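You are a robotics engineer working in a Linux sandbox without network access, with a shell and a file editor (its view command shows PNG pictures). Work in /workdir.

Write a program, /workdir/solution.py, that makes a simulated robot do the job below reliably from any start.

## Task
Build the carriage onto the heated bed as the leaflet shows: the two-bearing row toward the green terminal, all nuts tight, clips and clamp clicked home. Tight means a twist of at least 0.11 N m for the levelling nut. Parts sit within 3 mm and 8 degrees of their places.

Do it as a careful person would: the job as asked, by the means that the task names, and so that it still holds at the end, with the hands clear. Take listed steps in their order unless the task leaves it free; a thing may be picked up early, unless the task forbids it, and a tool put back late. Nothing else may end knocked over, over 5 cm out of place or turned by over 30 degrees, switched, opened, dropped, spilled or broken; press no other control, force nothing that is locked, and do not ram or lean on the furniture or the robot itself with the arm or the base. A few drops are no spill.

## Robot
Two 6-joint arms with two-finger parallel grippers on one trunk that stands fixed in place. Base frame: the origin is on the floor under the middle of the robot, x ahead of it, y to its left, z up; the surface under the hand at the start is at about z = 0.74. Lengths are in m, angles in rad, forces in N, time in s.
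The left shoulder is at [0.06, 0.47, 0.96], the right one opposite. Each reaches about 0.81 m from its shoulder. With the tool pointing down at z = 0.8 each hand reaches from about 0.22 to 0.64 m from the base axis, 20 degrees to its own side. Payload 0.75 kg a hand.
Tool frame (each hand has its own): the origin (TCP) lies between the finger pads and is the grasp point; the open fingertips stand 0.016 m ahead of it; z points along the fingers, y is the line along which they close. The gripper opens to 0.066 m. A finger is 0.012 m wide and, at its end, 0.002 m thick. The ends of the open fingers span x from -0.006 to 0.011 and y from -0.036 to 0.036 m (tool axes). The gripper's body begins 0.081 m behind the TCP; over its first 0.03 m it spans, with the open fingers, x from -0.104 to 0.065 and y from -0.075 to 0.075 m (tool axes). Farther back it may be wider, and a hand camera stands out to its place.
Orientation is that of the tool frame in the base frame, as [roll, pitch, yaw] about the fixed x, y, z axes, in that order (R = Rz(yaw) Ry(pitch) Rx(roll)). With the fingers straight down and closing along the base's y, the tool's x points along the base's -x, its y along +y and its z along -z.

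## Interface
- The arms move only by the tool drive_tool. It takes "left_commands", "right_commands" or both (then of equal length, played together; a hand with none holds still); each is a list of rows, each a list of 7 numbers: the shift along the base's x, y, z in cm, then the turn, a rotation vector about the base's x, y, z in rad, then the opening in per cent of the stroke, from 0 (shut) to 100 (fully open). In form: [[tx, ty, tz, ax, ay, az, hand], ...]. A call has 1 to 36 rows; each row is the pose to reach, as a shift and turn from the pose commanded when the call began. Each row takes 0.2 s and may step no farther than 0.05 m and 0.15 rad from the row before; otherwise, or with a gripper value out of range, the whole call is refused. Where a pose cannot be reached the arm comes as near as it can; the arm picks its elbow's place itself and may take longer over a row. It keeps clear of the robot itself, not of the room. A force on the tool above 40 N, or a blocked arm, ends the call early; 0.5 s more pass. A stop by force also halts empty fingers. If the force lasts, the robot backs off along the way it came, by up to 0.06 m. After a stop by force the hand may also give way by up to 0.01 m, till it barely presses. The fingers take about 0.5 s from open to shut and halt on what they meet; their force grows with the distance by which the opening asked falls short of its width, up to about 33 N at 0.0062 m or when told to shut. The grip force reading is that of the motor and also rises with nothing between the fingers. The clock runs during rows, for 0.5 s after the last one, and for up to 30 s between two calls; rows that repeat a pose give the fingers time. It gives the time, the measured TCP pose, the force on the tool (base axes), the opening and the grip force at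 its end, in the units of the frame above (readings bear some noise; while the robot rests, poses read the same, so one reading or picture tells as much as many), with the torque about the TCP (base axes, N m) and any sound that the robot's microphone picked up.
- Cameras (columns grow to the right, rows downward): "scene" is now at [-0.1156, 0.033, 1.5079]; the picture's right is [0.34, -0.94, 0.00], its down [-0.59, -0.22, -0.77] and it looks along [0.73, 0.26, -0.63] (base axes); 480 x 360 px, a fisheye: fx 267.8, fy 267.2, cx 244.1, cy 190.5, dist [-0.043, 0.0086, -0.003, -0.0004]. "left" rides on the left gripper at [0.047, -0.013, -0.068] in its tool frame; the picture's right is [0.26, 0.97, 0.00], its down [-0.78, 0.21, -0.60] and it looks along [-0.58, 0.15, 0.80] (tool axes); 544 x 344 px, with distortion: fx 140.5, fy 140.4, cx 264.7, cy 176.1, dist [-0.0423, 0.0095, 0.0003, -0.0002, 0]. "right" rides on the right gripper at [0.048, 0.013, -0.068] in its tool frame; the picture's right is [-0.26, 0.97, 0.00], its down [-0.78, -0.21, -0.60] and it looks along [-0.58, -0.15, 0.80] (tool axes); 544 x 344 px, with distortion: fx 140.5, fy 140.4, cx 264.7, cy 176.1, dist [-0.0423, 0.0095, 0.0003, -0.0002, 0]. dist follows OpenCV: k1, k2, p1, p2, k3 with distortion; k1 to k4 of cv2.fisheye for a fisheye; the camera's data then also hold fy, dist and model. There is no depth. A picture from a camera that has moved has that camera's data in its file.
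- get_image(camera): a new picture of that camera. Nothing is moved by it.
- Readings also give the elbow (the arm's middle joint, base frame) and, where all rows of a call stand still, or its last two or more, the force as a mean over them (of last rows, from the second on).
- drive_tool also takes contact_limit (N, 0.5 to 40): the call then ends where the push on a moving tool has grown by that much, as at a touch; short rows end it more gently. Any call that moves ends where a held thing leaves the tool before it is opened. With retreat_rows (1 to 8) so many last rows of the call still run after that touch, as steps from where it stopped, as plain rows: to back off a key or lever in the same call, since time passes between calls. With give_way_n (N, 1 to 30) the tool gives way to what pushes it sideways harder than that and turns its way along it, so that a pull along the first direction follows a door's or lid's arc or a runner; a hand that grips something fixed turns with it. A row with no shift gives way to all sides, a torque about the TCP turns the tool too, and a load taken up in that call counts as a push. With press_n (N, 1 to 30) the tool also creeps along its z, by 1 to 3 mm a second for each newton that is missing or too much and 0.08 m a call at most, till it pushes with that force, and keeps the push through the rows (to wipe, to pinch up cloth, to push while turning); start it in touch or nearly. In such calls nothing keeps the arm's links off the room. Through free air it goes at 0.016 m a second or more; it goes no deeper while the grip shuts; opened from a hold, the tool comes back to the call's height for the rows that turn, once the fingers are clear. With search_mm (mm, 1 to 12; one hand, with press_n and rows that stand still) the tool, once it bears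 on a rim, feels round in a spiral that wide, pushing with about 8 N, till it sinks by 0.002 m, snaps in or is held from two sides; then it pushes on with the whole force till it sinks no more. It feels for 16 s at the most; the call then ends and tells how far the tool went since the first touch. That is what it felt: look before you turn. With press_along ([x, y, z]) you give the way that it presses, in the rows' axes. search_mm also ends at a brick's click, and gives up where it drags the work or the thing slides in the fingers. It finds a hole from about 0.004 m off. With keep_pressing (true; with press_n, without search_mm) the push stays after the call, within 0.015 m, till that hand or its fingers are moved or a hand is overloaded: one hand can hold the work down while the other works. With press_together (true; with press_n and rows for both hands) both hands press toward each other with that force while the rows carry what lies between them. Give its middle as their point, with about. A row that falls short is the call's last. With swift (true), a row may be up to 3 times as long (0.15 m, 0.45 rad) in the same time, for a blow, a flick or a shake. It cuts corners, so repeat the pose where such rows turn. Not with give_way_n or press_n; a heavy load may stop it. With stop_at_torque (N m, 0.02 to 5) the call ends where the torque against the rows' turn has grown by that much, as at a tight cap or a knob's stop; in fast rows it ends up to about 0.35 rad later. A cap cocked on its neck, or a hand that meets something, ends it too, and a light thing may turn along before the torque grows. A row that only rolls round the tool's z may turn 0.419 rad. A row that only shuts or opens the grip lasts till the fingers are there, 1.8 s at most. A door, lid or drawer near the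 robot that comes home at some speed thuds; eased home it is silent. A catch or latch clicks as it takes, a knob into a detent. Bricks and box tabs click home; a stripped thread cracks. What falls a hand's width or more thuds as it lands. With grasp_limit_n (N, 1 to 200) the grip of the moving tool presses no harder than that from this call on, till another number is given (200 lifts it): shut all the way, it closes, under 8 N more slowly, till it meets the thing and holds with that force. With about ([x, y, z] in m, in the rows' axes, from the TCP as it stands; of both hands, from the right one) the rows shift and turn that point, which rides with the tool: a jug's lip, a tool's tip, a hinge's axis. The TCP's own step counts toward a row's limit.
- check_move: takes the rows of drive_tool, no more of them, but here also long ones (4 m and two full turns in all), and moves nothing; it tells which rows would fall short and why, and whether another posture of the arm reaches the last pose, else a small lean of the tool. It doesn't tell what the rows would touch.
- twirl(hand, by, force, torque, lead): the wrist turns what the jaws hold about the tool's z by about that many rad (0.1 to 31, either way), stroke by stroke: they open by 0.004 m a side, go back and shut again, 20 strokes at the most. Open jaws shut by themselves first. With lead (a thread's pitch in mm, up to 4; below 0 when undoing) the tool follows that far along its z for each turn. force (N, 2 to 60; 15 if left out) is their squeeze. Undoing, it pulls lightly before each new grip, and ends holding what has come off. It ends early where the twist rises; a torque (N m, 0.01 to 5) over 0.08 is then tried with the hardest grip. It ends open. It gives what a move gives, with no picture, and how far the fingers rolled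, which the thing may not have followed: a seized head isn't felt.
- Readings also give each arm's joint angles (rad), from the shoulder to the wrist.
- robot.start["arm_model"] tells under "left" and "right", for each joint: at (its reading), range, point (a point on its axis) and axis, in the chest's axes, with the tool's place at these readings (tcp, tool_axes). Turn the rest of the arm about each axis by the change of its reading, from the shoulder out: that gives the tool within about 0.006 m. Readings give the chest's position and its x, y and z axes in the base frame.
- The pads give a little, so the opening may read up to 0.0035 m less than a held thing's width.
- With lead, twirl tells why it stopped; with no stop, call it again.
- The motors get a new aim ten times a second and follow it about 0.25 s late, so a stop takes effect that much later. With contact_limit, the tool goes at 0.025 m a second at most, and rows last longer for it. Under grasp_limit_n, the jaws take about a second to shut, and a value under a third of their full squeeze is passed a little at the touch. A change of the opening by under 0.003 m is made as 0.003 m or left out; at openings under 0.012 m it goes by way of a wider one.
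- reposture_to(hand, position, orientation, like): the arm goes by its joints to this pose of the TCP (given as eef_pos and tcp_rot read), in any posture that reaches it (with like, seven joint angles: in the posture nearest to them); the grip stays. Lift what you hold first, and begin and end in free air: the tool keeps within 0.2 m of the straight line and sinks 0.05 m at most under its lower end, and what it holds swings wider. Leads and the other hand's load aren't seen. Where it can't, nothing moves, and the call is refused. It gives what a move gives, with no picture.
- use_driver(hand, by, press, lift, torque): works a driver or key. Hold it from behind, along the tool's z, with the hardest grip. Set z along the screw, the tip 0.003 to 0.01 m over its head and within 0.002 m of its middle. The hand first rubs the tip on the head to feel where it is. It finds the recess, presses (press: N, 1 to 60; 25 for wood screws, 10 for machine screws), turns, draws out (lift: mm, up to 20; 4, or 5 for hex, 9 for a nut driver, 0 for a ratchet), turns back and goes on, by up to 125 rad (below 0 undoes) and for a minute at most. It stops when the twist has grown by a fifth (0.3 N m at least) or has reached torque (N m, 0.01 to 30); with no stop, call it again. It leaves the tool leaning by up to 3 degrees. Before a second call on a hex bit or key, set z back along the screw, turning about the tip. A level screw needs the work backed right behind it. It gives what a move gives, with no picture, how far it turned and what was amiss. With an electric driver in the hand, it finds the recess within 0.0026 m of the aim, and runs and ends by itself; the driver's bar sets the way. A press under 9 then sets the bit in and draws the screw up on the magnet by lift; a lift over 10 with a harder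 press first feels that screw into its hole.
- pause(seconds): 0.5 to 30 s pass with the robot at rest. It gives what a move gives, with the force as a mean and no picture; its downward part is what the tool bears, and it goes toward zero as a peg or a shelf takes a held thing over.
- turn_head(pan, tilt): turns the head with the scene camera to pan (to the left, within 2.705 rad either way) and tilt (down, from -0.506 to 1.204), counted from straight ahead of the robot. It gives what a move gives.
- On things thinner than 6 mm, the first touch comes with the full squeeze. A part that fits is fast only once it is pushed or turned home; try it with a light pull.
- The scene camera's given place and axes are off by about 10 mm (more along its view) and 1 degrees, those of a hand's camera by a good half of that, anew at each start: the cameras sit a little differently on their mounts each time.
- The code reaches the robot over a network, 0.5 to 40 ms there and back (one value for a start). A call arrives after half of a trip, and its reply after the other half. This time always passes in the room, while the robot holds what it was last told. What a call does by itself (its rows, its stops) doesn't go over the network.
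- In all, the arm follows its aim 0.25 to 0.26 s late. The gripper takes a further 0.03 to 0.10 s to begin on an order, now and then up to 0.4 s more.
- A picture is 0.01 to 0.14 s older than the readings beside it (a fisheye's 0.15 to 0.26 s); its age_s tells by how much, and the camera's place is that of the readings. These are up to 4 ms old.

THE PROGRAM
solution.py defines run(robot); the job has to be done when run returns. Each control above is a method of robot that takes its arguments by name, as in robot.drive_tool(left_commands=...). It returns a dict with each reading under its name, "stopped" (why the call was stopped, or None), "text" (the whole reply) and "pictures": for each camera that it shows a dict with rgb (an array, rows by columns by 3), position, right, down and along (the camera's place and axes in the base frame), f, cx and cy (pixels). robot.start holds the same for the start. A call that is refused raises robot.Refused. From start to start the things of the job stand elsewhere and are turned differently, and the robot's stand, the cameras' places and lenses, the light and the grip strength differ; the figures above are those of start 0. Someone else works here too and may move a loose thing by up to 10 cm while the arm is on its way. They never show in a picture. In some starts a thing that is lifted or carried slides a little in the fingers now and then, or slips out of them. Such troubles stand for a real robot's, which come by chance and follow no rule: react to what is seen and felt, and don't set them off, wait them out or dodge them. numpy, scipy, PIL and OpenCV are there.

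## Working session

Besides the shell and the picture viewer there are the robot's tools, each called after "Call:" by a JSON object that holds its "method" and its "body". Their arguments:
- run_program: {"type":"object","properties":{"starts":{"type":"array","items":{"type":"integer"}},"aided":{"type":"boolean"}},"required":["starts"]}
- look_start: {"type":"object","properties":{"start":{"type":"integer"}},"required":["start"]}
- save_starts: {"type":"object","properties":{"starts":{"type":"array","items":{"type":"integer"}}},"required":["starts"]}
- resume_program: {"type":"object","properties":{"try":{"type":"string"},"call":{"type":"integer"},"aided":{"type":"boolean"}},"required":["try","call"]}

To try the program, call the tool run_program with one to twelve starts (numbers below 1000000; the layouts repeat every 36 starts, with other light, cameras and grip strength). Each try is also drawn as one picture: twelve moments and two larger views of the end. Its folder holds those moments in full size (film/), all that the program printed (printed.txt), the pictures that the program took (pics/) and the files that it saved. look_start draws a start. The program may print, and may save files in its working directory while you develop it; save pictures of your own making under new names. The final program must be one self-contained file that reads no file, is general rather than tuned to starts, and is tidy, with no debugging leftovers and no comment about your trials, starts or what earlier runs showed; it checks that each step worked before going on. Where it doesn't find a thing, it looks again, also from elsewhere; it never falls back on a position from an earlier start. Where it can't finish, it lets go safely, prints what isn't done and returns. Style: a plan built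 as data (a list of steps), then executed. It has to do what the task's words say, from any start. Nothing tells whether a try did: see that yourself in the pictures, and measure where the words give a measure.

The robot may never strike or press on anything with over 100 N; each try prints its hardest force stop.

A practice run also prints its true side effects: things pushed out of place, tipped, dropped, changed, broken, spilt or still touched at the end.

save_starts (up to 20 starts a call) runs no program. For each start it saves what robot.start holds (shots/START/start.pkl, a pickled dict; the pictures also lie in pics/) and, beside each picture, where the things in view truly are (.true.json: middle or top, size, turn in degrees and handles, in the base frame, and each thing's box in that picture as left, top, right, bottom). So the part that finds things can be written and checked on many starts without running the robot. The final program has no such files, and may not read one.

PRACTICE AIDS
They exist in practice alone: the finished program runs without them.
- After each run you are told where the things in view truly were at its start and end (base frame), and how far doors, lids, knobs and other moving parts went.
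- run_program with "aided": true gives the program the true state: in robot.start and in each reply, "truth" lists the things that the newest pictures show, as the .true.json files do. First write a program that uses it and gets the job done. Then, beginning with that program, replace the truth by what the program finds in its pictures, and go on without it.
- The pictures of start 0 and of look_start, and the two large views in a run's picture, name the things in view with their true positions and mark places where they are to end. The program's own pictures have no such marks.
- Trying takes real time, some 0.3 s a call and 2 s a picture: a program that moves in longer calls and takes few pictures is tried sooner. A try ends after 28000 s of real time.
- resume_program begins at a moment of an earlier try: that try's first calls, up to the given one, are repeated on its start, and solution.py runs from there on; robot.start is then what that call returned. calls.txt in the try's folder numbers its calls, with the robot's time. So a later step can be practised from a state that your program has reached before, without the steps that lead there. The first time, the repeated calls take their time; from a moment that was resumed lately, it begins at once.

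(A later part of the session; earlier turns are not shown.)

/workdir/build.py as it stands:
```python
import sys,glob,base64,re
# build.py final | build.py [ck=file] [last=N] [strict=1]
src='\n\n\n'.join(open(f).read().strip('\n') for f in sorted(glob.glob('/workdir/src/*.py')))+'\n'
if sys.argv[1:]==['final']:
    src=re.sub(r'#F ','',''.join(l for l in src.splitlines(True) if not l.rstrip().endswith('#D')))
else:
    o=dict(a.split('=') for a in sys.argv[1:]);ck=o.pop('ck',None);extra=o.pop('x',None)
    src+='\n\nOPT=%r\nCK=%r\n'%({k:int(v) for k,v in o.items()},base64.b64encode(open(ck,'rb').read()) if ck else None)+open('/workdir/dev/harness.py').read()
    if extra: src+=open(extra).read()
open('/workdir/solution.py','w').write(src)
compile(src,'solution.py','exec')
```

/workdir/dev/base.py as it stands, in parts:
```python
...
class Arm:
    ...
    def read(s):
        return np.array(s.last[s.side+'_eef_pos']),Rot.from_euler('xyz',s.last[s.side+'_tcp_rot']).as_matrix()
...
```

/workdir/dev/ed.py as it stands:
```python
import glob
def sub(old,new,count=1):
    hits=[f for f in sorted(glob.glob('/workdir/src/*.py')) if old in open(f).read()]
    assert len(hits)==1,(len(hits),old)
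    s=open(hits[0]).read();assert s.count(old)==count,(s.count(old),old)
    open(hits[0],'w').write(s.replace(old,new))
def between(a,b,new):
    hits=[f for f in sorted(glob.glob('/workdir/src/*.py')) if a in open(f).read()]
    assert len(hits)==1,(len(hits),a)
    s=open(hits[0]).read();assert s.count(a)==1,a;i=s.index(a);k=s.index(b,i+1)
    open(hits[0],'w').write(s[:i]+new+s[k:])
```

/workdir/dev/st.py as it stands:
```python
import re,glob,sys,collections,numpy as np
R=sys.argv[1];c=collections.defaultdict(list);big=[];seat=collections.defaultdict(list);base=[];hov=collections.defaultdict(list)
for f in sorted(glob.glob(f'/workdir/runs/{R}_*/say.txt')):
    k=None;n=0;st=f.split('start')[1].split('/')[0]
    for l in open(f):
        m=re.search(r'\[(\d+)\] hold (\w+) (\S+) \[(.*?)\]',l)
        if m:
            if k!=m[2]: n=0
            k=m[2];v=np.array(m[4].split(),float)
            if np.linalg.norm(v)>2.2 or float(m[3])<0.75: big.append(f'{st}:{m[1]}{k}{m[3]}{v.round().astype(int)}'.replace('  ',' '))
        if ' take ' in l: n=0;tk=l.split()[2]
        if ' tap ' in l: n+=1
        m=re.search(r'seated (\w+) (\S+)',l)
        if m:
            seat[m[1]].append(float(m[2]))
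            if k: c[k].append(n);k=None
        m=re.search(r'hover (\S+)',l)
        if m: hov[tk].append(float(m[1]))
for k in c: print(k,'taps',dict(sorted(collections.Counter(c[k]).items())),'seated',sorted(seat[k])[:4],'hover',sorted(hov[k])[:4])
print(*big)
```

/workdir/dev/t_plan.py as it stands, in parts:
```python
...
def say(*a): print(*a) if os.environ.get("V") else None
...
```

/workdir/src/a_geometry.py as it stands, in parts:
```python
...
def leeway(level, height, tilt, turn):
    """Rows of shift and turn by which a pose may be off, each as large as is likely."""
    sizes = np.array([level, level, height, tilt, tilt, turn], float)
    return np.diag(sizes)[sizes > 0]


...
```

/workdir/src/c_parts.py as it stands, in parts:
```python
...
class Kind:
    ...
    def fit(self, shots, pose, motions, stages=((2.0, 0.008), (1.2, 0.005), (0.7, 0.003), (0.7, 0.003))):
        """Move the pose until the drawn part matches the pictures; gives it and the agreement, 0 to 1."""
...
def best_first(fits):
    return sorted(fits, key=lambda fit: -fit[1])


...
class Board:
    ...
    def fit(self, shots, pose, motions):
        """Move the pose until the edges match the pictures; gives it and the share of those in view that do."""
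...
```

```bash
cd /workdir; grep -v "^stock [cnr]" runs/057_start152/say.txt | sed 's/  */ /g; s/\[ /[/g' | cut -c1-130 | head -60
```

```text
board rack [0.73] 0.73 [309.4 -208.2 744.5] 
board plate [0.0, 0.05, 0.1, 0.72] 0.72 [374.8 -17.4 783. ] T[-3 -5 5]
board bed [0.72] 0.72 [377.6 -18.4 743. ] T[-3 -5 17]
plate [374.8 -17.4 783. ] -84.17113520542698
[427] take plate left [374.8 -17.4 783. ] 0.92 leans -0.0 -0.0
 [430] hover 0.76 [-0. -0.4 0. ] T[-3 -4 5]
 [431] down l miss [-2.5 -0.9 -0.2] 0.2 F [1.1 -1.5 5.7] w 0.0147
 [432] down l miss [-0.2 0.7 -0.2] 0.4 F [-3.2 2.4 4.4] w 0.0145
 [433] touch l miss [-0.7 1.5 -0.1] 0.3 F [3.3 -6.5 10.7] w 0.0147
== 0 look over the table call 438 t 726 real 154
board rack [0.74] 0.74 [309.3 -208.2 744.5] 
board plate [0.04, 0.21, 0.27, 0.23, 0.06] 0.59 [435.9 85.4 776. ] T[-2 -4 6]t14
board bed [0.76] 0.76 [377.7 -18.6 743. ] T[-3 -4 17]
== 1 draw the bed within reach call 540 t 935 real 364
== 2 clear the bed of stray parts call 540 t 935 real 364
[540] take plate left [435.9 85.4 776. ] 0.95 leans 0.11 -0.1
 [543] hover 0.79 [-0.2 -0.5 0. ] T[-2 -4 6]t14
 [544] down l miss [0.6 -0.2 -1. ] 0.2 F [0.2 -1.4 3.9] w 0.0147
 [545] touch l miss [-0.2 0.1 -1.1] 0.1 F [-2.2 1.3 11.8] w 0.0152
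 [550] set down l miss [0.1 0.1 -0.6] 0.7 F [2.4 -0.6 0.5] w 0.0046
board rack [0.72] 0.72 [309.3 -208.3 744.5] 
board plate [0.91] 0.91 [502.2 183.5 757.2] T[-1 -6 5]
board bed [0.83] 0.83 [377.7 -18.6 743. ] T[-3 -4 17]
stock seat spacer 0 0.85 [0.1 0.6 0.8]
stock seat spacer 1 0.86 [-0.4 -0. 1. ]
stock seat spacer 2 0.87 [-0.4 -0.9 0.5]
stock seat spacer 3 0.86 [0.1 -0.4 1.6]
== 3 put on spacer 1 call 628 t 1068 real 509
== 4 put on spacer 2 call 628 t 1068 real 509
== 5 put on spacer 3 call 628 t 1068 real 509
== 6 put on spacer 4 call 628 t 1068 real 509
== 7 put on the plate call 628 t 1068 real 509
 [632] base bed 0 [12 22] 0.95 [0.2 0. 0. ] -0.08 T[-3 -4 17]
[632] take plate left [502.2 183.5 757.2] 0.13 leans -0.1 -0.1
 [635] hover 0.81 [-0.3 0.4 0. ] T[-1 -6 5]
 [636] down l miss [-0. 1.7 -2.4] 0.1 F [0.1 -1.2 3.1] w 0.0154
 [637] down l miss [0.3 0.3 -0. ] 0.2 F [-5.5 2.8 5.4] w 0.0154
 [638] touch l miss [0.2 0.4 0.2] 0.2 F [-12. 5.9 10.3] w 0.0154
 [642] hold plate 0.93 [0.2 0.7 -0.9] w 0.0046 T[-3 -4 6]
 [645] tap [0. 0.] h 10.0 xy [-0.1 -0.2] F -0.1 G[0 0 16] t0 y-84
 [646] low h 4.6 F -0.8 G[0 0 10] t0 y-85
 [647] low h -0.6 F 2.4 G[0 0 5] t0 y-84
 [649] seated plate 0.88 [-0.5 0.2 -0.4] G[0 0 5] t0 y-84
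== 8 put on nut 1 call 649 t 1118 real 558
END call 649 t 1118 real 558
```

```bash
cd /workdir && for r in 054_start144 054_start150; do grep -B6 -A3 "TROUBLE" runs/$r/say.txt | grep -v "^stock\|^--" | sed 's/  */ /g; s/\[ /[/g; s/; the commanded.*//' | cut -c1-150; echo; done; grep -h "stock clamp\|stock close clamp" runs/054_start144/say.txt | cut -c1-150; python3 dev/st.py 054 | tail -30
```

```text
 [774] seated clip 0.99 [0.6 2.1 0. ] G[1 1 1] t0 y-92
== 22 click home the belt clamp call 774 t 1284 real 2291
inspect [[0.9563, 0.9922], [0.9633, 0.9931]] [-179, 1]
[780] take clamp left [479.4 131.6 746. ] 2.29 leans 0.85 -0.72
 joint route left [-0.7492 0.9281 0.8528 0.156 1.5323 -2.3479] [-0.394 0.6445 1.6426 -1.1812 0.8705 1.9807]
 [785] hover 0.74 [9.1 2.4 0. ] T[23 9 0]t91
TROUBLE [785] click home the belt clamp: a clamp is no longer where it was
board rack [0.97] 0.97 [443.9 -179.1 744.5] 
board plate [0.7] 0.7 [375.6 -3.7 765. ] T[-6 -2 5]

 [263] base bed 0 [11 13] 0.93 [-0.8 -0.6 0. ] -0.24 T[2 0 17]
[263] take plate left [564. 92.7 757.2] 2.25 leans -0.5 -0.5
 [266] hover 1.0 [0.1 0. 0. ] T[2 -1 5]
 [267] down l miss [-1.4 -0.1 -4.9] 0.4 F [-12.2 6.5 2.7] w 0.0154
 [268] down l miss [-1.4 2.9 -4.1] 0.2 F [-15.6 8.2 3.2] w 0.0154
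 [269] down l miss [-3.5 1.3 -5.8] 1.4 F [-6.1 2.8 3. ] w 0.0154
TROUBLE [269] put on the plate: the fingers did not get down beside a plate
board rack [0.76] 0.76 [435.6 -317.2 744.5] 
board plate [0.86] 0.86 [563.8 92.8 757.2] T[2 -1 5]
board bed [0.79] 0.79 [377. -130.2 743. ] T[2 -1 17]

stock clamp 1 [(0.94, 402.7, 34.1, 'T[-5 -3  0]t90')]
stock clamp 1 [(0.97, 559.0, 162.5, 'T[-4 -4  0]t90'), (0.97, 559.1, 162.7, 'T[-4 -4  0]t90'), (0.97, 558.3, 162.7, 'T[-3 -4  0]t90')]
spacer taps {1: 25, 2: 13, 3: 4, 4: 1, 5: 1, 7: 2, 8: 1, 10: 2} seated [0.8, 0.8, 0.82, 0.82] hover [0.0, 0.0, 0.69, 0.87]
plate taps {1: 9, 2: 2} seated [0.5, 0.59, 0.64, 0.67] hover [0.5, 0.53, 0.62, 0.65]
nut taps {1: 27, 2: 9, 3: 2, 4: 2, 5: 2, 7: 1, 8: 1} seated [0.97, 0.97, 0.97, 0.98] hover [0.97, 0.97, 0.98, 0.98]
clip taps {1: 13, 2: 11, 3: 5, 9: 1} seated [0.96, 0.97, 0.98, 0.98] hover [0.94, 0.95, 0.95, 0.95]
clamp taps {1: 6, 2: 1, 3: 2, 4: 1} seated [0.88, 0.94, 0.94, 0.95] hover [0.74, 0.87, 0.96, 0.96]
133:678clip0.98[ 0 2 -1] 146:817clip0.98[ 0 3 -1] 148:303plate0.62[0 1 0] 149:407nut0.97[1 1 1] 150:363plate0.56[ 0 -1 0] 153:405nut0.95[0 2 1]
```

```bash
cd /workdir && grep -A8 "take plate" runs/054_start150/say.txt | tail -9 | sed 's/  */ /g; s/\[ /[/g' | cut -c1-130; grep -h -A3 "take plate" runs/0{49,50,53,54}*/say.txt | grep "take plate\|down" | sed 's/  */ /g; s/\[ /[/g' | awk '/take/{printf "\n%s ", $0; next} {printf "| %s %s %s %s F %s", $5,$6,$7,$8,$10}' | awk '{print}' | grep -v "leans -0.[012] \|leans 0.[012] " | cut -c1-170
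```

```text
[354] take plate left [563.8 92.8 757.2] 2.31 leans 0.6 0.6
 [357] hover 0.5 [0.5 0.8 0. ] T[2 -2 5]
 [358] down l miss [0.1 1.4 -1.2] 0.3 F [-3.9 1.4 1.6] w 0.0154
 [359] touch l miss [-2.2 1.6 0.2] 0.7 F [9. -4.3 1.6] w 0.0154
 [363] hold plate 0.56 [0.1 -1.1 -0.1] w 0.0046 T[2 0 5]t1
 [366] tap [0. 0.] h 18.4 xy [-0.9 -2.1] F 3.3 G[-2 -3 23] t0 y-97
 [367] tap [0.7 2. ] h 12.0 xy [1.3 2.1] F 0.6 G[0 1 17] t0 y-97
 [368] low h 7.5 F 0.4 G[0 1 12] t0 y-97
 [369] low h 1.9 F 0.8 G[1 1 7] t0 y-97

[254] take plate left [564.1 92.4 757.2] 2.25 leans -0.5 -0.5 | [-1.7 1.3 0.2] 0.3 F [12.| [0.7 -0.2 -1.6] 0.3 F [-12.5
[396] take plate left [571.5 131.8 757.2] 0.72 leans -0.3 -0.3 | [-0.3 -0.4 -1.7] 0.2 F [2.8
[283] take plate left [552.5 120.4 757.2] 1.01 leans -0.4 -0.4 | [0.9 -0.1 -1.1] 0.3 F [0.4
[263] take plate left [564. 92.7 757.2] 2.25 leans -0.5 -0.5 | [-1.4 -0.1 -4.9] 0.4 F [-12.2| [-1.4 2.9 -4.1] 0.2 F [-15.6
[354] take plate left [563.8 92.8 757.2] 2.31 leans 0.6 0.6 | [0.1 1.4 -1.2] 0.3 F [-3.9
```

```bash
cd /workdir && cat > /tmp/e2.py <<'E'
exec(open('/workdir/dev/ed.py').read())
between('''        pose, share = max(fits, key=lambda fit: fit[1], default=(None, 0))
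''','''        say("board"''','''        for _ in range(2):
            if len(tops) > 1 and all(share < 0.55 for _, share in fits):
                fits += [board.fit(shots, pose, leeway(0.01, 0.01, 0.2, 0.1)) for pose, _ in best_first(fits)[:3]]
        pose, share = max(fits, key=lambda fit: fit[1], default=(None, 0))
''')
E
python3 /tmp/e2.py && python3 build.py && timeout 500 python3 dev/dry.py 6 13 2>&1 | tail
```

```text
6 The carriage is built.
   sim s 950 joint routes 4 gap 0.038
13 The carriage is built.
   sim s 1035 joint routes 3 gap 0.021
```

Call:
{"method": "run_program", "body": {"starts": [154,155,156,157,158,159,160,161,162,163,164,165], "aided": true}}

```text
start 154: the program ran to its end; ended at 1394 s after 819 calls; force stops 0; side effects: none; picture: runs/058_start154/film.png
truly, at the start (base frame, m): heated bed middle [0.556, -0.048, 0.76], turned 172.0 degrees; carriage plate middle [0.578, 0.193, 0.762], turned -83.0 degrees; silicone spacer middle [0.424, 0.024, 0.749], turned -71.0 degrees; silicone spacer middle [0.4, 0.087, 0.749], turned -31.0 degrees; silicone spacer middle [0.447, 0.127, 0.749], turned -107.0 degrees; silicone spacer middle [0.357, -0.094, 0.749], turned 64.0 degrees; linear bearing middle [0.381, -0.23, 0.752], turned -178.0 degrees; linear bearing middle [0.421, -0.228, 0.752], turned -178.0 degrees; linear bearing middle [0.461, -0.227, 0.752], turned -178.0 degrees; levelling nut middle [0.611, -0.232, 0.748], turned 104.0 degrees; levelling nut middle [0.412, -0.305, 0.748], turned 134.0 degrees; levelling nut middle [0.53, -0.193, 0.748], turned 173.0 degrees; levelling nut middle [0.575, -0.302, 0.748], turned -56.0 degrees; bearing clip middle [0.421, -0.072, 0.747], turned -9.0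 degrees; bearing clip middle [0.371, 0.001, 0.747], turned 31.0 degrees; bearing clip middle [0.704, -0.315, 0.747], turned 157.0 degrees
truly, at the end (base frame, m): heated bed middle [0.378, 0.002, 0.76], turned 174.0 degrees; carriage plate middle [0.379, 0.002, 0.77], turned 174.0 degrees; silicone spacer middle [0.302, -0.061, 0.753], turned 84.0 degrees; silicone spacer middle [0.316, 0.078, 0.753], turned -129.0 degrees; linear bearing middle [0.382, 0.032, 0.777], turned 84.0 degrees; linear bearing middle [0.404, -0.031, 0.777], turned 84.0 degrees; linear bearing middle [0.347, -0.024, 0.777], turned -96.0 degrees; levelling nut middle [0.316, 0.078, 0.774], turned 160.0 degrees; levelling nut middle [0.455, 0.065, 0.774], turned -83.0 degrees; levelling nut middle [0.441, -0.075, 0.774], turned 123.0 degrees; levelling nut middle [0.302, -0.061, 0.774], turned -103.0 degrees; bearing clip middle [0.405, -0.03, 0.778], turned 175.0 degrees; bearing clip middle [0.347, -0.025, 0.778], turned 175.0 degrees; bearing clip middle [0.382, 0.032, 0.778], turned 175.0 degrees; belt clamp middle [0.379, 0.002, 0.775], turned -5.0 degrees; orange terminal block middle [0.355, -0.375, 0.75], turned -97.0 degrees
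The carriage is built.

start 155: the program ran to its end; ended at 1472 s after 861 calls; force stops 0; side effects: none; picture: runs/058_start155/film.png
truly, at the start (base frame, m): heated bed middle [0.565, 0.014, 0.76], turned -88.0 degrees; carriage plate middle [0.576, 0.215, 0.762], turned -92.0 degrees; silicone spacer middle [0.329, 0.206, 0.749], turned 1.0 degrees; silicone spacer middle [0.386, 0.143, 0.749], turned 0.0 degrees; silicone spacer middle [0.416, -0.043, 0.749], turned 111.0 degrees; silicone spacer middle [0.428, 0.099, 0.749], turned 63.0 degrees; linear bearing middle [0.332, -0.2, 0.752], turned -175.0 degrees; linear bearing middle [0.371, -0.196, 0.752], turned -175.0 degrees; linear bearing middle [0.411, -0.193, 0.752], turned -175.0 degrees; levelling nut middle [0.382, 0.018, 0.748], turned 1.0 degrees; levelling nut middle [0.496, -0.245, 0.748], turned 164.0 degrees; levelling nut middle [0.648, -0.139, 0.748], turned -157.0 degrees; levelling nut middle [0.623, -0.257, 0.748], turned -16.0 degrees; bearing clip middle [0.356, -0.074, 0.747], turned -108.0 degrees; bearing clip middle [0.311, 0.059, 0.747], turned -30.0 degrees; bearing clip middle [0.537, -0.155, 0.747], turned -173.0 degrees
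truly, at the end (base frame, m): heated bed middle [0.377, -0.002, 0.76], turned -93.0 degrees; carriage plate middle [0.378, -0.001, 0.77], turned -94.0 degrees; silicone spacer middle [0.312, 0.073, 0.753], turned -25.0 degrees; silicone spacer middle [0.442, -0.076, 0.753], turned -27.0 degrees; silicone spacer middle [0.303, -0.068, 0.753], turned 170.0 degrees; linear bearing middle [0.347, 0.001, 0.777], turned -4.0 degrees; linear bearing middle [0.405, -0.033, 0.777], turned -4.0 degrees; linear bearing middle [0.41, 0.026, 0.777], turned -3.0 degrees; levelling nut middle [0.451, 0.063, 0.774], turned 153.0 degrees; levelling nut middle [0.443, -0.076, 0.774], turned 18.0 degrees; levelling nut middle [0.303, -0.068, 0.774], turned -108.0 degrees; levelling nut middle [0.311, 0.072, 0.774], turned 62.0 degrees; bearing clip middle [0.348, 0.0, 0.778], turned 87.0 degrees; bearing clip middle [0.406, -0.032, 0.778], turned 87.0 degrees; bearing clip middle [0.409, 0.026, 0.778], turned -94.0 degrees; belt clamp middle [0.378, -0.001, 0.775], turned 87.0 degrees
put on spacer 4: a spacer is no longer where it was
The carriage is built.

start 156: the program ran to its end; ended at 1412 s after 818 calls; force stops 0; side effects: none; picture: runs/058_start156/film.png
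truly, at the start (base frame, m): heated bed middle [0.515, 0.004, 0.76], turned 1.0 degrees; carriage plate middle [0.445, 0.206, 0.762], turned -81.0 degrees; silicone spacer middle [0.303, 0.099, 0.749], turned -139.0 degrees; silicone spacer middle [0.313, 0.316, 0.749], turned -33.0 degrees; silicone spacer middle [0.384, 0.007, 0.749], turned 116.0 degrees; silicone spacer middle [0.373, 0.074, 0.749], turned -71.0 degrees; linear bearing middle [0.294, -0.176, 0.752], turned 179.0 degrees; linear bearing middle [0.334, -0.177, 0.752], turned 179.0 degrees; linear bearing middle [0.374, -0.178, 0.752], turned 179.0 degrees; levelling nut middle [0.614, -0.259, 0.748], turned -66.0 degrees; levelling nut middle [0.626, -0.151, 0.748], turned 111.0 degrees; levelling nut middle [0.554, -0.189, 0.748], turned 30.0 degrees; levelling nut middle [0.465, -0.137, 0.748], turned -111.0 degrees; bearing clip middle [0.343, 0.023, 0.747], turned -18.0 degrees; bearing clip middle [0.291, 0.158, 0.747], turned -78.0 degrees; bearing clip middle [0.269, -0.018, 0.747], turned 159.0 degrees
truly, at the end (base frame, m): heated bed middle [0.387, 0.004, 0.76], turned -3.0 degrees; carriage plate middle [0.388, 0.004, 0.77], turned -3.0 degrees; silicone spacer middle [0.314, -0.062, 0.753], turned 74.0 degrees; linear bearing middle [0.36, 0.035, 0.777], turned 87.0 degrees; linear bearing middle [0.419, 0.032, 0.777], turned 87.0 degrees; linear bearing middle [0.387, -0.026, 0.777], turned 87.0 degrees; levelling nut middle [0.461, 0.071, 0.774], turned 29.0 degrees; levelling nut middle [0.314, -0.063, 0.774], turned -65.0 degrees; levelling nut middle [0.454, -0.069, 0.774], turned 47.0 degrees; levelling nut middle [0.321, 0.077, 0.774], turned 43.0 degrees; bearing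 clip middle [0.419, 0.033, 0.778], turned 177.0 degrees; bearing clip middle [0.387, -0.026, 0.778], turned 177.0 degrees; bearing clip middle [0.361, 0.036, 0.778], turned -3.0 degrees; belt clamp middle [0.388, 0.004, 0.775], turned 177.0 degrees; green terminal block middle [0.305, -0.335, 0.75], turned -82.0 degrees; orange terminal block middle [0.305, -0.275, 0.75], turned -97.0 degrees
The carriage is built.

start 157: the program ran to its end; ended at 1667 s after 981 calls; force stops 0; side effects: none; picture: runs/058_start157/film.png
truly, at the start (base frame, m): heated bed middle [0.582, 0.037, 0.76], turned -92.0 degrees; carriage plate middle [0.567, 0.251, 0.762], turned -74.0 degrees; silicone spacer middle [0.349, 0.356, 0.749], turned 147.0 degrees; silicone spacer middle [0.421, 0.0, 0.749], turned 137.0 degrees; silicone spacer middle [0.423, -0.07, 0.749], turned -135.0 degrees; silicone spacer middle [0.394, 0.05, 0.749], turned -62.0 degrees; linear bearing middle [0.435, -0.12, 0.752], turned 175.0 degrees; linear bearing middle [0.475, -0.123, 0.752], turned 175.0 degrees; linear bearing middle [0.515, -0.127, 0.752], turned 175.0 degrees; levelling nut middle [0.44, -0.192, 0.748], turned 179.0 degrees; levelling nut middle [0.541, -0.201, 0.748], turned -110.0 degrees; levelling nut middle [0.692, -0.137, 0.748], turned -87.0 degrees; levelling nut middle [0.587, -0.114, 0.748], turned 157.0 degrees; bearing clip middle [0.429, 0.335, 0.747], turned -172.0 degrees; bearing clip middle [0.422, 0.191, 0.747], turned 35.0 degrees; bearing clip middle [0.46, -0.027, 0.747], turned -179.0 degrees
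truly, at the end (base frame, m): heated bed middle [0.409, 0.025, 0.76], turned -99.0 degrees; carriage plate middle [0.41, 0.024, 0.77], turned -100.0 degrees; silicone spacer middle [0.328, -0.032, 0.753], turned 40.0 degrees; silicone spacer middle [0.352, 0.106, 0.753], turned -27.0 degrees; linear bearing middle [0.444, 0.048, 0.777], turned -10.0 degrees; linear bearing middle [0.38, 0.03, 0.777], turned -10.0 degrees; linear bearing middle [0.434, -0.01, 0.777], turned -9.0 degrees; levelling nut middle [0.466, -0.055, 0.774], turned -81.0 degrees; levelling nut middle [0.328, -0.032, 0.774], turned -172.0 degrees; levelling nut middle [0.489, 0.083, 0.774], turned -106.0 degrees; levelling nut middle [0.351, 0.106, 0.774], turned 128.0 degrees; bearing clip middle [0.434, -0.009, 0.778], turned 80.0 degrees; bearing clip middle [0.444, 0.048, 0.778], turned 81.0 degrees; bearing clip middle [0.38, 0.029, 0.778], turned 81.0 degrees; belt clamp middle [0.41, 0.024, 0.775], turned -99.0 degrees; green terminal block middle [0.405, -0.335, 0.75], turned -82.0 degrees
put on the plate: stopped in row 11 (left hand): the held thing left the tool; the commanded pose is now the measured one
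The carriage is built.

start 158: the program ran to its end; ended at 1339 s after 785 calls; force stops 0; side effects: none; picture: runs/058_start158/film.png
truly, at the start (base frame, m): heated bed middle [0.559, -0.021, 0.76], turned -82.0 degrees; carriage plate middle [0.553, 0.191, 0.762], turned -94.0 degrees; silicone spacer middle [0.416, 0.092, 0.749], turned 112.0 degrees; silicone spacer middle [0.306, 0.181, 0.749], turned 58.0 degrees; silicone spacer middle [0.369, 0.005, 0.749], turned -61.0 degrees; silicone spacer middle [0.33, 0.051, 0.749], turned -29.0 degrees; linear bearing middle [0.326, -0.22, 0.752], turned -174.0 degrees; linear bearing middle [0.366, -0.217, 0.752], turned -174.0 degrees; linear bearing middle [0.406, -0.213, 0.752], turned -174.0 degrees; levelling nut middle [0.589, -0.276, 0.748], turned -30.0 degrees; levelling nut middle [0.632, -0.357, 0.748], turned 98.0 degrees; levelling nut middle [0.342, -0.081, 0.748], turned 171.0 degrees; levelling nut middle [0.579, -0.178, 0.748], turned -161.0 degrees; bearing clip middle [0.463, -0.282, 0.747], turned -64.0 degrees; bearing clip middle [0.443, -0.156, 0.747], turned 108.0 degrees; bearing clip middle [0.354, -0.312, 0.747], turned 10.0 degrees
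truly, at the end (base frame, m): heated bed middle [0.368, -0.005, 0.76], turned -86.0 degrees; carriage plate middle [0.368, -0.004, 0.77], turned -86.0 degrees; silicone spacer middle [0.293, 0.06, 0.753], turned 95.0 degrees; silicone spacer middle [0.304, -0.079, 0.753], turned -162.0 degrees; silicone spacer middle [0.442, -0.069, 0.753], turned -10.0 degrees; linear bearing middle [0.338, -0.006, 0.777], turned -176.0 degrees; linear bearing middle [0.395, 0.028, 0.777], turned 5.0 degrees; linear bearing middle [0.4, -0.03, 0.777], turned 4.0 degrees; levelling nut middle [0.443, -0.069, 0.774], turned 15.0 degrees; levelling nut middle [0.293, 0.06, 0.774], turned 127.0 degrees; levelling nut middle [0.432, 0.07, 0.774], turned -1.0 degrees; levelling nut middle [0.303, -0.08, 0.774], turned -3.0 degrees; bearing clip middle [0.395, 0.027, 0.778], turned -86.0 degrees; bearing clip middle [0.338, -0.006, 0.778], turned -85.0 degrees; bearing clip middle [0.4, -0.031, 0.778], turned -86.0 degrees; belt clamp middle [0.368, -0.004, 0.775], turned 94.0 degrees
The carriage is built.

start 159: the program ran to its end; ended at 1324 s after 790 calls; force stops 0; side effects: none; picture: runs/058_start159/film.png
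truly, at the start (base frame, m): heated bed middle [0.513, -0.015, 0.76], turned -89.0 degrees; carriage plate middle [0.52, 0.228, 0.762], turned -87.0 degrees; silicone spacer middle [0.32, 0.014, 0.749], turned 60.0 degrees; silicone spacer middle [0.391, 0.261, 0.749], turned -89.0 degrees; silicone spacer middle [0.282, 0.206, 0.749], turned 33.0 degrees; silicone spacer middle [0.378, 0.185, 0.749], turned 61.0 degrees; linear bearing middle [0.352, -0.213, 0.752], turned -179.0 degrees; linear bearing middle [0.392, -0.212, 0.752], turned -179.0 degrees; linear bearing middle [0.432, -0.212, 0.752], turned -179.0 degrees; levelling nut middle [0.505, -0.236, 0.748], turned -112.0 degrees; levelling nut middle [0.52, -0.328, 0.748], turned -2.0 degrees; levelling nut middle [0.386, -0.32, 0.748], turned 73.0 degrees; levelling nut middle [0.613, -0.321, 0.748], turned 94.0 degrees; bearing clip middle [0.573, -0.229, 0.747], turned 60.0 degrees; bearing clip middle [0.54, -0.182, 0.747], turned 96.0 degrees; bearing clip middle [0.331, -0.149, 0.747], turned 63.0 degrees
truly, at the end (base frame, m): heated bed middle [0.391, 0.016, 0.76], turned -97.0 degrees; carriage plate middle [0.391, 0.016, 0.77], turned -96.0 degrees; silicone spacer middle [0.312, -0.045, 0.753], turned -145.0 degrees; silicone spacer middle [0.329, 0.094, 0.753], turned -117.0 degrees; silicone spacer middle [0.468, 0.078, 0.753], turned -149.0 degrees; linear bearing middle [0.417, -0.016, 0.777], turned -6.0 degrees; linear bearing middle [0.361, 0.018, 0.777], turned 173.0 degrees; linear bearing middle [0.424, 0.041, 0.777], turned -8.0 degrees; levelling nut middle [0.329, 0.094, 0.774], turned 100.0 degrees; levelling nut middle [0.452, -0.062, 0.774], turned 46.0 degrees;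 levelling nut middle [0.468, 0.077, 0.774], turned 175.0 degrees; levelling nut middle [0.313, -0.045, 0.774], turned -54.0 degrees; bearing clip middle [0.417, -0.017, 0.778], turned -96.0 degrees; bearing clip middle [0.361, 0.019, 0.778], turned -96.0 degrees; bearing clip middle [0.424, 0.041, 0.778], turned -96.0 degrees; belt clamp middle [0.391, 0.016, 0.775], turned 84.0 degrees
The carriage is built.

start 160: the program ran to its end; ended at 1461 s after 857 calls; force stops 0; side effects: none; picture: runs/058_start160/film.png
truly, at the start (base frame, m): heated bed middle [0.54, 0.015, 0.76], turned -90.0 degrees; carriage plate middle [0.498, 0.254, 0.762], turned -84.0 degrees; silicone spacer middle [0.418, 0.135, 0.749], turned 42.0 degrees; silicone spacer middle [0.377, 0.098, 0.749], turned 80.0 degrees; silicone spacer middle [0.326, -0.023, 0.749], turned 153.0 degrees; silicone spacer middle [0.37, 0.274, 0.749], turned -8.0 degrees; linear bearing middle [0.37, -0.222, 0.752], turned 150.0 degrees; linear bearing middle [0.404, -0.242, 0.752], turned 150.0 degrees; linear bearing middle [0.439, -0.262, 0.752], turned 150.0 degrees; levelling nut middle [0.342, 0.166, 0.748], turned 155.0 degrees; levelling nut middle [0.575, -0.217, 0.748], turned -83.0 degrees; levelling nut middle [0.344, -0.103, 0.748], turned 111.0 degrees; levelling nut middle [0.697, -0.214, 0.748], turned -78.0 degrees; bearing clip middle [0.317, 0.252, 0.747], turned -121.0 degrees; bearing clip middle [0.602, -0.134, 0.747], turned -129.0 degrees; bearing clip middle [0.554, -0.152, 0.747], turned -2.0 degrees
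truly, at the end (base frame, m): heated bed middle [0.379, 0.019, 0.76], turned -94.0 degrees; carriage plate middle [0.379, 0.02, 0.77], turned -94.0 degrees; silicone spacer middle [0.304, -0.045, 0.753], turned -165.0 degrees; silicone spacer middle [0.314, 0.095, 0.753], turned -37.0 degrees; linear bearing middle [0.411, 0.047, 0.777], turned -4.0 degrees; linear bearing middle [0.408, -0.012, 0.777], turned 177.0 degrees; linear bearing middle [0.349, 0.022, 0.777], turned 177.0 degrees; levelling nut middle [0.315, 0.094, 0.774], turned 98.0 degrees; levelling nut middle [0.304, -0.045, 0.774], turned 121.0 degrees; levelling nut middle [0.444, -0.056, 0.774], turned -140.0 degrees; levelling nut middle [0.454, 0.084, 0.774], turned -93.0 degrees; bearing clip middle [0.407, -0.011, 0.778], turned 86.0 degrees; bearing clip middle [0.411, 0.047, 0.778], turned -95.0 degrees; bearing clip middle [0.349, 0.022, 0.778], turned -94.0 degrees; belt clamp middle [0.379, 0.02, 0.775], turned 87.0 degrees; green terminal block middle [0.355, -0.385, 0.75], turned -82.0 degrees
put on nut 2: a nut is no longer where it was
The carriage is built.

start 161: the program ran to its end; ended at 1393 s after 822 calls; force stops 0; side effects: none; picture: runs/058_start161/film.png
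truly, at the start (base frame, m): heated bed middle [0.573, -0.059, 0.76], turned -92.0 degrees; carriage plate middle [0.569, 0.135, 0.762], turned -92.0 degrees; silicone spacer middle [0.356, 0.008, 0.749], turned 39.0 degrees; silicone spacer middle [0.307, 0.198, 0.749], turned -149.0 degrees; silicone spacer middle [0.339, 0.063, 0.749], turned -1.0 degrees; silicone spacer middle [0.41, 0.162, 0.749], turned -77.0 degrees; linear bearing middle [0.341, -0.178, 0.752], turned -175.0 degrees; linear bearing middle [0.381, -0.175, 0.752], turned -175.0 degrees; linear bearing middle [0.421, -0.171, 0.752], turned -175.0 degrees; levelling nut middle [0.413, -0.244, 0.748], turned -120.0 degrees; levelling nut middle [0.516, -0.256, 0.748], turned 124.0 degrees; levelling nut middle [0.413, 0.043, 0.748], turned -98.0 degrees; levelling nut middle [0.687, -0.219, 0.748], turned 141.0 degrees; bearing clip middle [0.397, 0.275, 0.747], turned 176.0 degrees; bearing clip middle [0.318, -0.052, 0.747], turned 79.0 degrees; bearing clip middle [0.4, -0.078, 0.747], turned -70.0 degrees
truly, at the end (base frame, m): heated bed middle [0.366, -0.012, 0.76], turned -93.0 degrees; carriage plate middle [0.366, -0.012, 0.77], turned -93.0 degrees; silicone spacer middle [0.299, 0.062, 0.753], turned 57.0 degrees; silicone spacer middle [0.44, 0.054, 0.753], turned 66.0 degrees; silicone spacer middle [0.292, -0.078, 0.753], turned 50.0 degrees; linear bearing middle [0.336, -0.01, 0.777], turned 177.0 degrees; linear bearing middle [0.395, -0.042, 0.777], turned 178.0 degrees; linear bearing middle [0.398, 0.015, 0.777], turned -4.0 degrees; levelling nut middle [0.299, 0.062, 0.774], turned 89.0 degrees; levelling nut middle [0.432, -0.086, 0.774], turned 59.0 degrees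; levelling nut middle [0.439, 0.054, 0.774], turned 5.0 degrees; levelling nut middle [0.292, -0.078, 0.774], turned -129.0 degrees; bearing clip middle [0.395, -0.043, 0.778], turned 87.0 degrees; bearing clip middle [0.336, -0.011, 0.778], turned 87.0 degrees; bearing clip middle [0.398, 0.015, 0.778], turned -93.0 degrees; belt clamp middle [0.366, -0.012, 0.775], turned 87.0 degrees
The carriage is built.

start 162: the program ran to its end; ended at 1529 s after 896 calls; force stops 0; side effects: none; picture: runs/058_start162/film.png
truly, at the start (base frame, m): heated bed middle [0.521, 0.037, 0.76], turned -91.0 degrees; carriage plate middle [0.498, 0.251, 0.762], turned -93.0 degrees; silicone spacer middle [0.296, 0.037, 0.749], turned 31.0 degrees; silicone spacer middle [0.303, 0.224, 0.749], turned 171.0 degrees; silicone spacer middle [0.386, 0.241, 0.749], turned 97.0 degrees; silicone spacer middle [0.299, -0.069, 0.749], turned 47.0 degrees; linear bearing middle [0.347, -0.187, 0.752], turned -179.0 degrees; linear bearing middle [0.387, -0.186, 0.752], turned -179.0 degrees; linear bearing middle [0.427, -0.185, 0.752], turned -179.0 degrees; levelling nut middle [0.286, -0.233, 0.748], turned -71.0 degrees; levelling nut middle [0.486, -0.219, 0.748], turned 135.0 degrees; levelling nut middle [0.479, -0.119, 0.748], turned 156.0 degrees; levelling nut middle [0.645, -0.261, 0.748], turned -130.0 degrees; bearing clip middle [0.377, 0.131, 0.747], turned 158.0 degrees; bearing clip middle [0.616, -0.184, 0.747], turned -22.0 degrees; bearing clip middle [0.543, -0.1, 0.747], turned 165.0 degrees
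truly, at the end (base frame, m): heated bed middle [0.38, 0.002, 0.76], turned -88.0 degrees; carriage plate middle [0.38, 0.002, 0.77], turned -89.0 degrees; silicone spacer middle [0.312, -0.07, 0.753], turned -99.0 degrees; silicone spacer middle [0.308, 0.07, 0.753], turned 74.0 degrees; silicone spacer middle [0.452, -0.066, 0.753], turned -179.0 degrees; linear bearing middle [0.41, -0.026, 0.777], turned 1.0 degrees; linear bearing middle [0.35, 0.001, 0.777], turned -179.0 degrees; linear bearing middle [0.41, 0.031, 0.777], turned 1.0 degrees; levelling nut middle [0.312, -0.07, 0.774], turned -177.0 degrees; levelling nut middle [0.308, 0.07, 0.774], turned -45.0 degrees; levelling nut middle [0.452, -0.066, 0.774], turned -119.0 degrees; levelling nut middle [0.448, 0.074, 0.774], turned -31.0 degrees; bearing clip middle [0.411, -0.026, 0.778], turned 92.0 degrees; bearing clip middle [0.35, 0.001, 0.778], turned -89.0 degrees; bearing clip middle [0.409, 0.031, 0.778], turned -89.0 degrees; belt clamp middle [0.38, 0.002, 0.775], turned 91.0 degrees
put on nut 2: a nut is no longer where it was
The carriage is built.

start 163: the program ran to its end; ended at 1347 s after 794 calls; force stops 0; side effects: none; picture: runs/058_start163/film.png
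truly, at the start (base frame, m): heated bed middle [0.49, 0.065, 0.76], turned -90.0 degrees; carriage plate middle [0.516, 0.279, 0.762], turned -95.0 degrees; silicone spacer middle [0.321, 0.305, 0.749], turned -83.0 degrees; silicone spacer middle [0.309, 0.237, 0.749], turned -133.0 degrees; silicone spacer middle [0.426, -0.075, 0.749], turned 67.0 degrees; silicone spacer middle [0.356, 0.039, 0.749], turned 146.0 degrees; linear bearing middle [0.322, -0.128, 0.752], turned 166.0 degrees; linear bearing middle [0.36, -0.137, 0.752], turned 166.0 degrees; linear bearing middle [0.399, -0.147, 0.752], turned 166.0 degrees; levelling nut middle [0.301, 0.107, 0.748], turned -144.0 degrees; levelling nut middle [0.528, -0.206, 0.748], turned 9.0 degrees; levelling nut middle [0.318, -0.22, 0.748], turned 94.0 degrees; levelling nut middle [0.309, -0.029, 0.748], turned 166.0 degrees; bearing clip middle [0.274, 0.292, 0.747], turned 115.0 degrees; bearing clip middle [0.311, 0.031, 0.747], turned -76.0 degrees; belt clamp middle [0.279, 0.173, 0.746], turned -161.0 degrees
truly, at the end (base frame, m): heated bed middle [0.369, 0.015, 0.76], turned -93.0 degrees; carriage plate middle [0.368, 0.015, 0.77], turned -93.0 degrees; silicone spacer middle [0.295, -0.052, 0.753], turned 4.0 degrees; silicone spacer middle [0.302, 0.088, 0.753], turned -136.0 degrees; silicone spacer middle [0.434, -0.059, 0.753], turned 132.0 degrees; silicone spacer middle [0.442, 0.081, 0.753], turned 13.0 degrees; linear bearing middle [0.4, 0.043, 0.777], turned -3.0 degrees; linear bearing middle [0.339, 0.016, 0.777], turned -3.0 degrees; linear bearing middle [0.396, -0.016, 0.777], turned -3.0 degrees; levelling nut middle [0.442, 0.081, 0.774], turned 65.0 degrees; levelling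 nut middle [0.435, -0.059, 0.774], turned 92.0 degrees; levelling nut middle [0.303, 0.088, 0.774], turned -89.0 degrees; levelling nut middle [0.295, -0.051, 0.774], turned 0.0 degrees; bearing clip middle [0.397, -0.015, 0.778], turned 87.0 degrees; bearing clip middle [0.4, 0.043, 0.778], turned -93.0 degrees; bearing clip middle [0.338, 0.017, 0.778], turned 87.0 degrees
The carriage is built.

start 164: the program ran to its end; ended at 1430 s after 849 calls; force stops 0; side effects: none; picture: runs/058_start164/film.png
truly, at the start (base frame, m): heated bed middle [0.473, -0.088, 0.76], turned -78.0 degrees; carriage plate middle [0.485, 0.143, 0.762], turned -80.0 degrees; silicone spacer middle [0.318, 0.178, 0.749], turned 145.0 degrees; silicone spacer middle [0.264, 0.064, 0.749], turned 106.0 degrees; silicone spacer middle [0.321, -0.223, 0.749], turned 20.0 degrees; silicone spacer middle [0.469, -0.309, 0.749], turned -102.0 degrees; linear bearing middle [0.276, -0.288, 0.752], turned 174.0 degrees; linear bearing middle [0.316, -0.292, 0.752], turned 174.0 degrees; linear bearing middle [0.356, -0.296, 0.752], turned 174.0 degrees; levelling nut middle [0.503, -0.245, 0.748], turned 49.0 degrees; levelling nut middle [0.575, -0.261, 0.748], turned 105.0 degrees; levelling nut middle [0.412, -0.355, 0.748], turned 8.0 degrees; levelling nut middle [0.532, -0.336, 0.748], turned -136.0 degrees; bearing clip middle [0.442, -0.265, 0.747], turned 17.0 degrees; bearing clip middle [0.328, 0.097, 0.747], turned 79.0 degrees; bearing clip middle [0.334, -0.094, 0.747], turned -89.0 degrees
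truly, at the end (base frame, m): heated bed middle [0.349, -0.059, 0.76], turned -81.0 degrees; carriage plate middle [0.349, -0.059, 0.77], turned -81.0 degrees; silicone spacer middle [0.407, 0.021, 0.753], turned -96.0 degrees; silicone spacer middle [0.269, 0.0, 0.753], turned 91.0 degrees; silicone spacer middle [0.29, -0.138, 0.753], turned 29.0 degrees; silicone spacer middle [0.428, -0.118, 0.753], turned -71.0 degrees; linear bearing middle [0.374, -0.027, 0.777], turned 8.0 degrees; linear bearing middle [0.32, -0.064, 0.777], turned -172.0 degrees; linear bearing middle [0.384, -0.084, 0.777], turned -171.0 degrees; levelling nut middle [0.29, -0.138, 0.774], turned 36.0 degrees; levelling nut middle [0.428, -0.118, 0.774], turned -70.0 degrees; levelling nut middle [0.269, 0.0, 0.774], turned 15.0 degrees; levelling nut middle [0.407, 0.021, 0.774], turned -64.0 degrees; bearing clip middle [0.375, -0.026, 0.778], turned -81.0 degrees; bearing clip middle [0.383, -0.083, 0.778], turned 99.0 degrees; bearing clip middle [0.32, -0.064, 0.778], turned -81.0 degrees
draw the bed within reach: the grip on a clip failed
The carriage is built.

start 165: the program ran to its end; ended at 1951 s after 1086 calls; force stops 0; side effects: none; picture: runs/058_start165/film.png
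truly, at the start (base frame, m): heated bed middle [0.501, -0.091, 0.76], turned -89.0 degrees; carriage plate middle [0.551, 0.119, 0.762], turned -76.0 degrees; silicone spacer middle [0.335, -0.117, 0.749], turned 100.0 degrees; silicone spacer middle [0.382, -0.004, 0.749], turned 87.0 degrees; silicone spacer middle [0.307, 0.061, 0.749], turned -102.0 degrees; linear bearing middle [0.435, -0.302, 0.752], turned -176.0 degrees; linear bearing middle [0.475, -0.299, 0.752], turned -176.0 degrees; linear bearing middle [0.515, -0.296, 0.752], turned -176.0 degrees; levelling nut middle [0.412, 0.071, 0.748], turned 103.0 degrees; levelling nut middle [0.365, -0.263, 0.748], turned -126.0 degrees; levelling nut middle [0.635, -0.205, 0.748], turned 156.0 degrees; levelling nut middle [0.744, -0.292, 0.748], turned 82.0 degrees; bearing clip middle [0.397, 0.151, 0.747], turned 125.0 degrees; bearing clip middle [0.304, -0.071, 0.747], turned 5.0 degrees; belt clamp middle [0.324, 0.17, 0.746], turned -4.0 degrees; white stepper driver middle [0.48, -0.425, 0.746], turned -78.0 degrees
truly, at the end (base frame, m): heated bed middle [0.358, -0.121, 0.76], turned -95.0 degrees; carriage plate middle [0.358, -0.121, 0.77], turned -94.0 degrees; silicone spacer middle [0.294, -0.046, 0.753], turned -118.0 degrees; silicone spacer middle [0.283, -0.185, 0.753], turned -9.0 degrees; linear bearing middle [0.39, -0.094, 0.777], turned -4.0 degrees; linear bearing middle [0.328, -0.119, 0.777], turned -4.0 degrees; linear bearing middle [0.385, -0.153, 0.777], turned -4.0 degrees; levelling nut middle [0.294, -0.046, 0.774], turned 137.0 degrees; levelling nut middle [0.434, -0.057, 0.774], turned -46.0 degrees; levelling nut middle [0.423, -0.197, 0.774], turned -24.0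 degrees; levelling nut middle [0.283, -0.186, 0.774], turned -129.0 degrees; bearing clip middle [0.39, -0.094, 0.778], turned 86.0 degrees; bearing clip middle [0.328, -0.119, 0.778], turned 86.0 degrees; bearing clip middle [0.386, -0.152, 0.778], turned 85.0 degrees; belt clamp middle [0.358, -0.121, 0.775], turned 86.0 degrees; orange terminal block middle [0.355, -0.425, 0.75], turned -97.0 degrees
draw the bed within reach: a clip is no longer where it was
put on spacer 4: the bed is no longer where it was
put on spacer 4: the bed is no longer where it was
The carriage is built.
```

```bash
cd /workdir; for r in 058_start164 058_start165 058_start157; do grep -B5 -A3 "TROUBLE" runs/$r/say.txt | grep -v "^stock\|^--" | sed 's/  */ /g; s/\[ /[/g; s/; the commanded.*//' | cut -c1-140; echo; done; grep "base bed" runs/058_start165/say.txt | sed 's/  */ /g; s/\[ /[/g'; python3 dev/st.py 058 | tail -30
```

```text
[86] take clip right [335.3 -94.1 747. ] 1.16 leans -0.0 -0.0
 [89] hover 0.99 [-0.1 0.1 0. ] T[-4 0 0]t90
 [90] down r miss [1.3 0.5 -1.5] 0.4 F [0.5 -0.3 2.3] w 0.039
 [91] down r miss [0. 0.3 -0.2] 0.3 F [0.3 -0.7 2.6] w 0.039
 [92] bad grip r miss [0.4 -0.2 0. ] 0.3 F [1.6 0.8 2.9] w 0.0
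TROUBLE [92] draw the bed within reach: the grip on a clip failed
board rack [0.72] 0.72 [318. -292. 744.5] 
board plate [0.84] 0.84 [484.9 143.4 757.2] T[0 0 5]
board bed [0.79] 0.79 [474. -88. 743.] T[-1 0 17]

 [112] hover 0.97 [0.1 -0.5 0. ] T[-3 0 0]
 [113] down r miss [0.9 -1.2 -0.8] 0.3 F [1.7 1.2 1.7] w 0.0299
 [119] set down r miss [0.9 1.9 0. ] 0.5 F [-1.4 -4.6 4.5] w 0.0138
[120] take clip right [306.1 -69.6 747. ] 1.12 leans -0.0 -0.0
 [123] hover 0.0 [0. 0. 0.] T[39 45 0]t90
TROUBLE [123] draw the bed within reach: a clip is no longer where it was
board rack [0.77] 0.77 [477.3 -298. 744.5] 
board plate [0.84] 0.84 [552.3 120.4 757.2] T[-1 -1 5]
board bed [0.85] 0.85 [502.6 -89.2 743. ] T[-2 -2 17]
 [325] hover 0.97 [-0. -0.2 0. ] T[-1 -2 0]
 [326] down r miss [-1.7 -1.7 -3.4] 0.8 F [-6.4 -3.1 2.4] w 0.0297
 [327] down r miss [1.8 -1.1 1.2] 0.2 F [-9.9 -5.9 3.3] w 0.0297
 [328] down r miss [0.3 1.3 2.5] 0.4 F [-14.7 -7.4 3.5] w 0.0297
 [337] base bed 2.4 [1 14] 0.25 [-0.7 0.2 0. ] 0.28 T[-1 -2 17]
TROUBLE [337] put on spacer 4: the bed is no longer where it was
 [345] set down r miss [0.7 -1.3 -1.1] 0.3 F [-7.7 -4.5 3.3] w 0.0136
board rack [0.8] 0.8 [477.8 -298. 744.5] 
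board plate [0.84] 0.84 [552.3 120.5 757.2] T[-1 -1 5]
 [430] hover 0.98 [-0.6 -0.7 0. ] T[-1 -1 0]
 [431] down r miss [-0.9 -1.1 -1.7] 0.3 F [-13.1 -10.6 3.2] w 0.0299
 [432] down r miss [0.4 -1.5 -2.7] 0.5 F [-12.6 -8.7 3.5] w 0.0299
 [433] down r miss [-0.7 1.2 0.7] 0.3 F [-13.6 -9.9 3.6] w 0.0299
 [442] base bed 2.4 [0 17] 0.0 [0. 0.9 0. ] -0.16 T[-1 -2 17]
TROUBLE [442] put on spacer 4: the bed is no longer where it was
 [450] set down r miss [1.4 0.9 0.7] 0.4 F [-13.2 -9.9 5.2] w 0.014
board rack [0.74] 0.74 [477.5 -298. 744.5] 
board plate [0.82] 0.82 [552.4 120.5 757.2] T[-1 -2 5]

[271] take plate left [564.3 247. 757.2] 0.13 leans -0.1 -0.1
 [274] hover 0.75 [-0.6 0.3 0. ] T[3 4 5]
 [275] down l miss [0.1 0.8 -1.1] 0.2 F [-0.7 0. 2.3] w 0.0154
 [276] touch l miss [-0.1 0.6 0.5] 0.1 F [-6.7 2.7 6.3] w 0.0154
 ! 279 stopped in row 11 (left hand): the held thing left the tool
TROUBLE [279] put on the plate: stopped in row 11 (left hand): the held thing left the tool
board rack [0.72] 0.72 [470. -127.3 744.5] 
board plate [0.05, 0.32, 0.21, 0.14, 0.05, 0.74, 0.73, 0.73] 0.74 [480.3 130.3 773.6] T[3 5 4]t11
board bed [0.77] 0.77 [409.3 18.3 743. ] T[4 4 17]

 [227] base bed 0 [19 9] 0.79 [-1.5 0.6 0. ] -0.08 T[0 -2 17]
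 [231] base bed 0 [12 14] 0.67 [0.1 -2.2 0. ] 0.06 T[0 0 17]
 [265] base bed 2.4 [35 17] 0.63 [0.4 0.1 0. ] 0.03 T[-1 -1 17]
 [286] base bed 1.2 [12 30] 0.58 [0.4 -0.1 0. ] 0.23 T[-2 -1 17]
 [310] base bed 2.4 [3 26] 0.75 [0.2 0.2 0. ] -0.06 T[-2 -1 17]
 [337] base bed 2.4 [1 14] 0.25 [-0.7 0.2 0. ] 0.28 T[-1 -2 17]
 [442] base bed 2.4 [0 17] 0.0 [0. 0.9 0. ] -0.16 T[-1 -2 17]
 [547] base bed 2.4 [3 23] 0.75 [1. -0. 0.] -0.03 T[-2 -1 17]
 [566] base bed 1.2 [10 38] 0.97 [-0.4 -0.1 0. ] -0.12 T[-2 0 17]
spacer taps {1: 33, 2: 5, 3: 4, 4: 4, 8: 1, 10: 1} seated [0.78, 0.81, 0.82, 0.82] hover [-0.0, 0.96, 0.96, 0.96]
plate taps {1: 6, 2: 4, 4: 2} seated [0.56, 0.63, 0.71, 0.75] hover [0.53, 0.53, 0.69, 0.75]
nut taps {1: 14, 2: 10, 3: 9, 4: 4, 5: 4, 6: 5, 7: 1, 12: 1} seated [0.97, 0.98, 0.98, 0.98] hover [0.0, 0.0, 0.97, 0.97]
clip taps {1: 12, 2: 14, 3: 6, 4: 2, 5: 1, 6: 1} seated [0.95, 0.97, 0.98, 0.98] hover [0.0, 0.89, 0.95, 0.95]
clamp taps {1: 9, 2: 1, 3: 1, 4: 1} seated [0.94, 0.94, 0.95, 0.96] hover [0.97, 0.98, 0.98, 0.98]
157:543nut0.98[2 1 1] 160:236plate0.71[ 0 -1 0] 161:661clip0.99[ 0 -2 -1] 165:577plate0.92[ 0 -3 -1]
```

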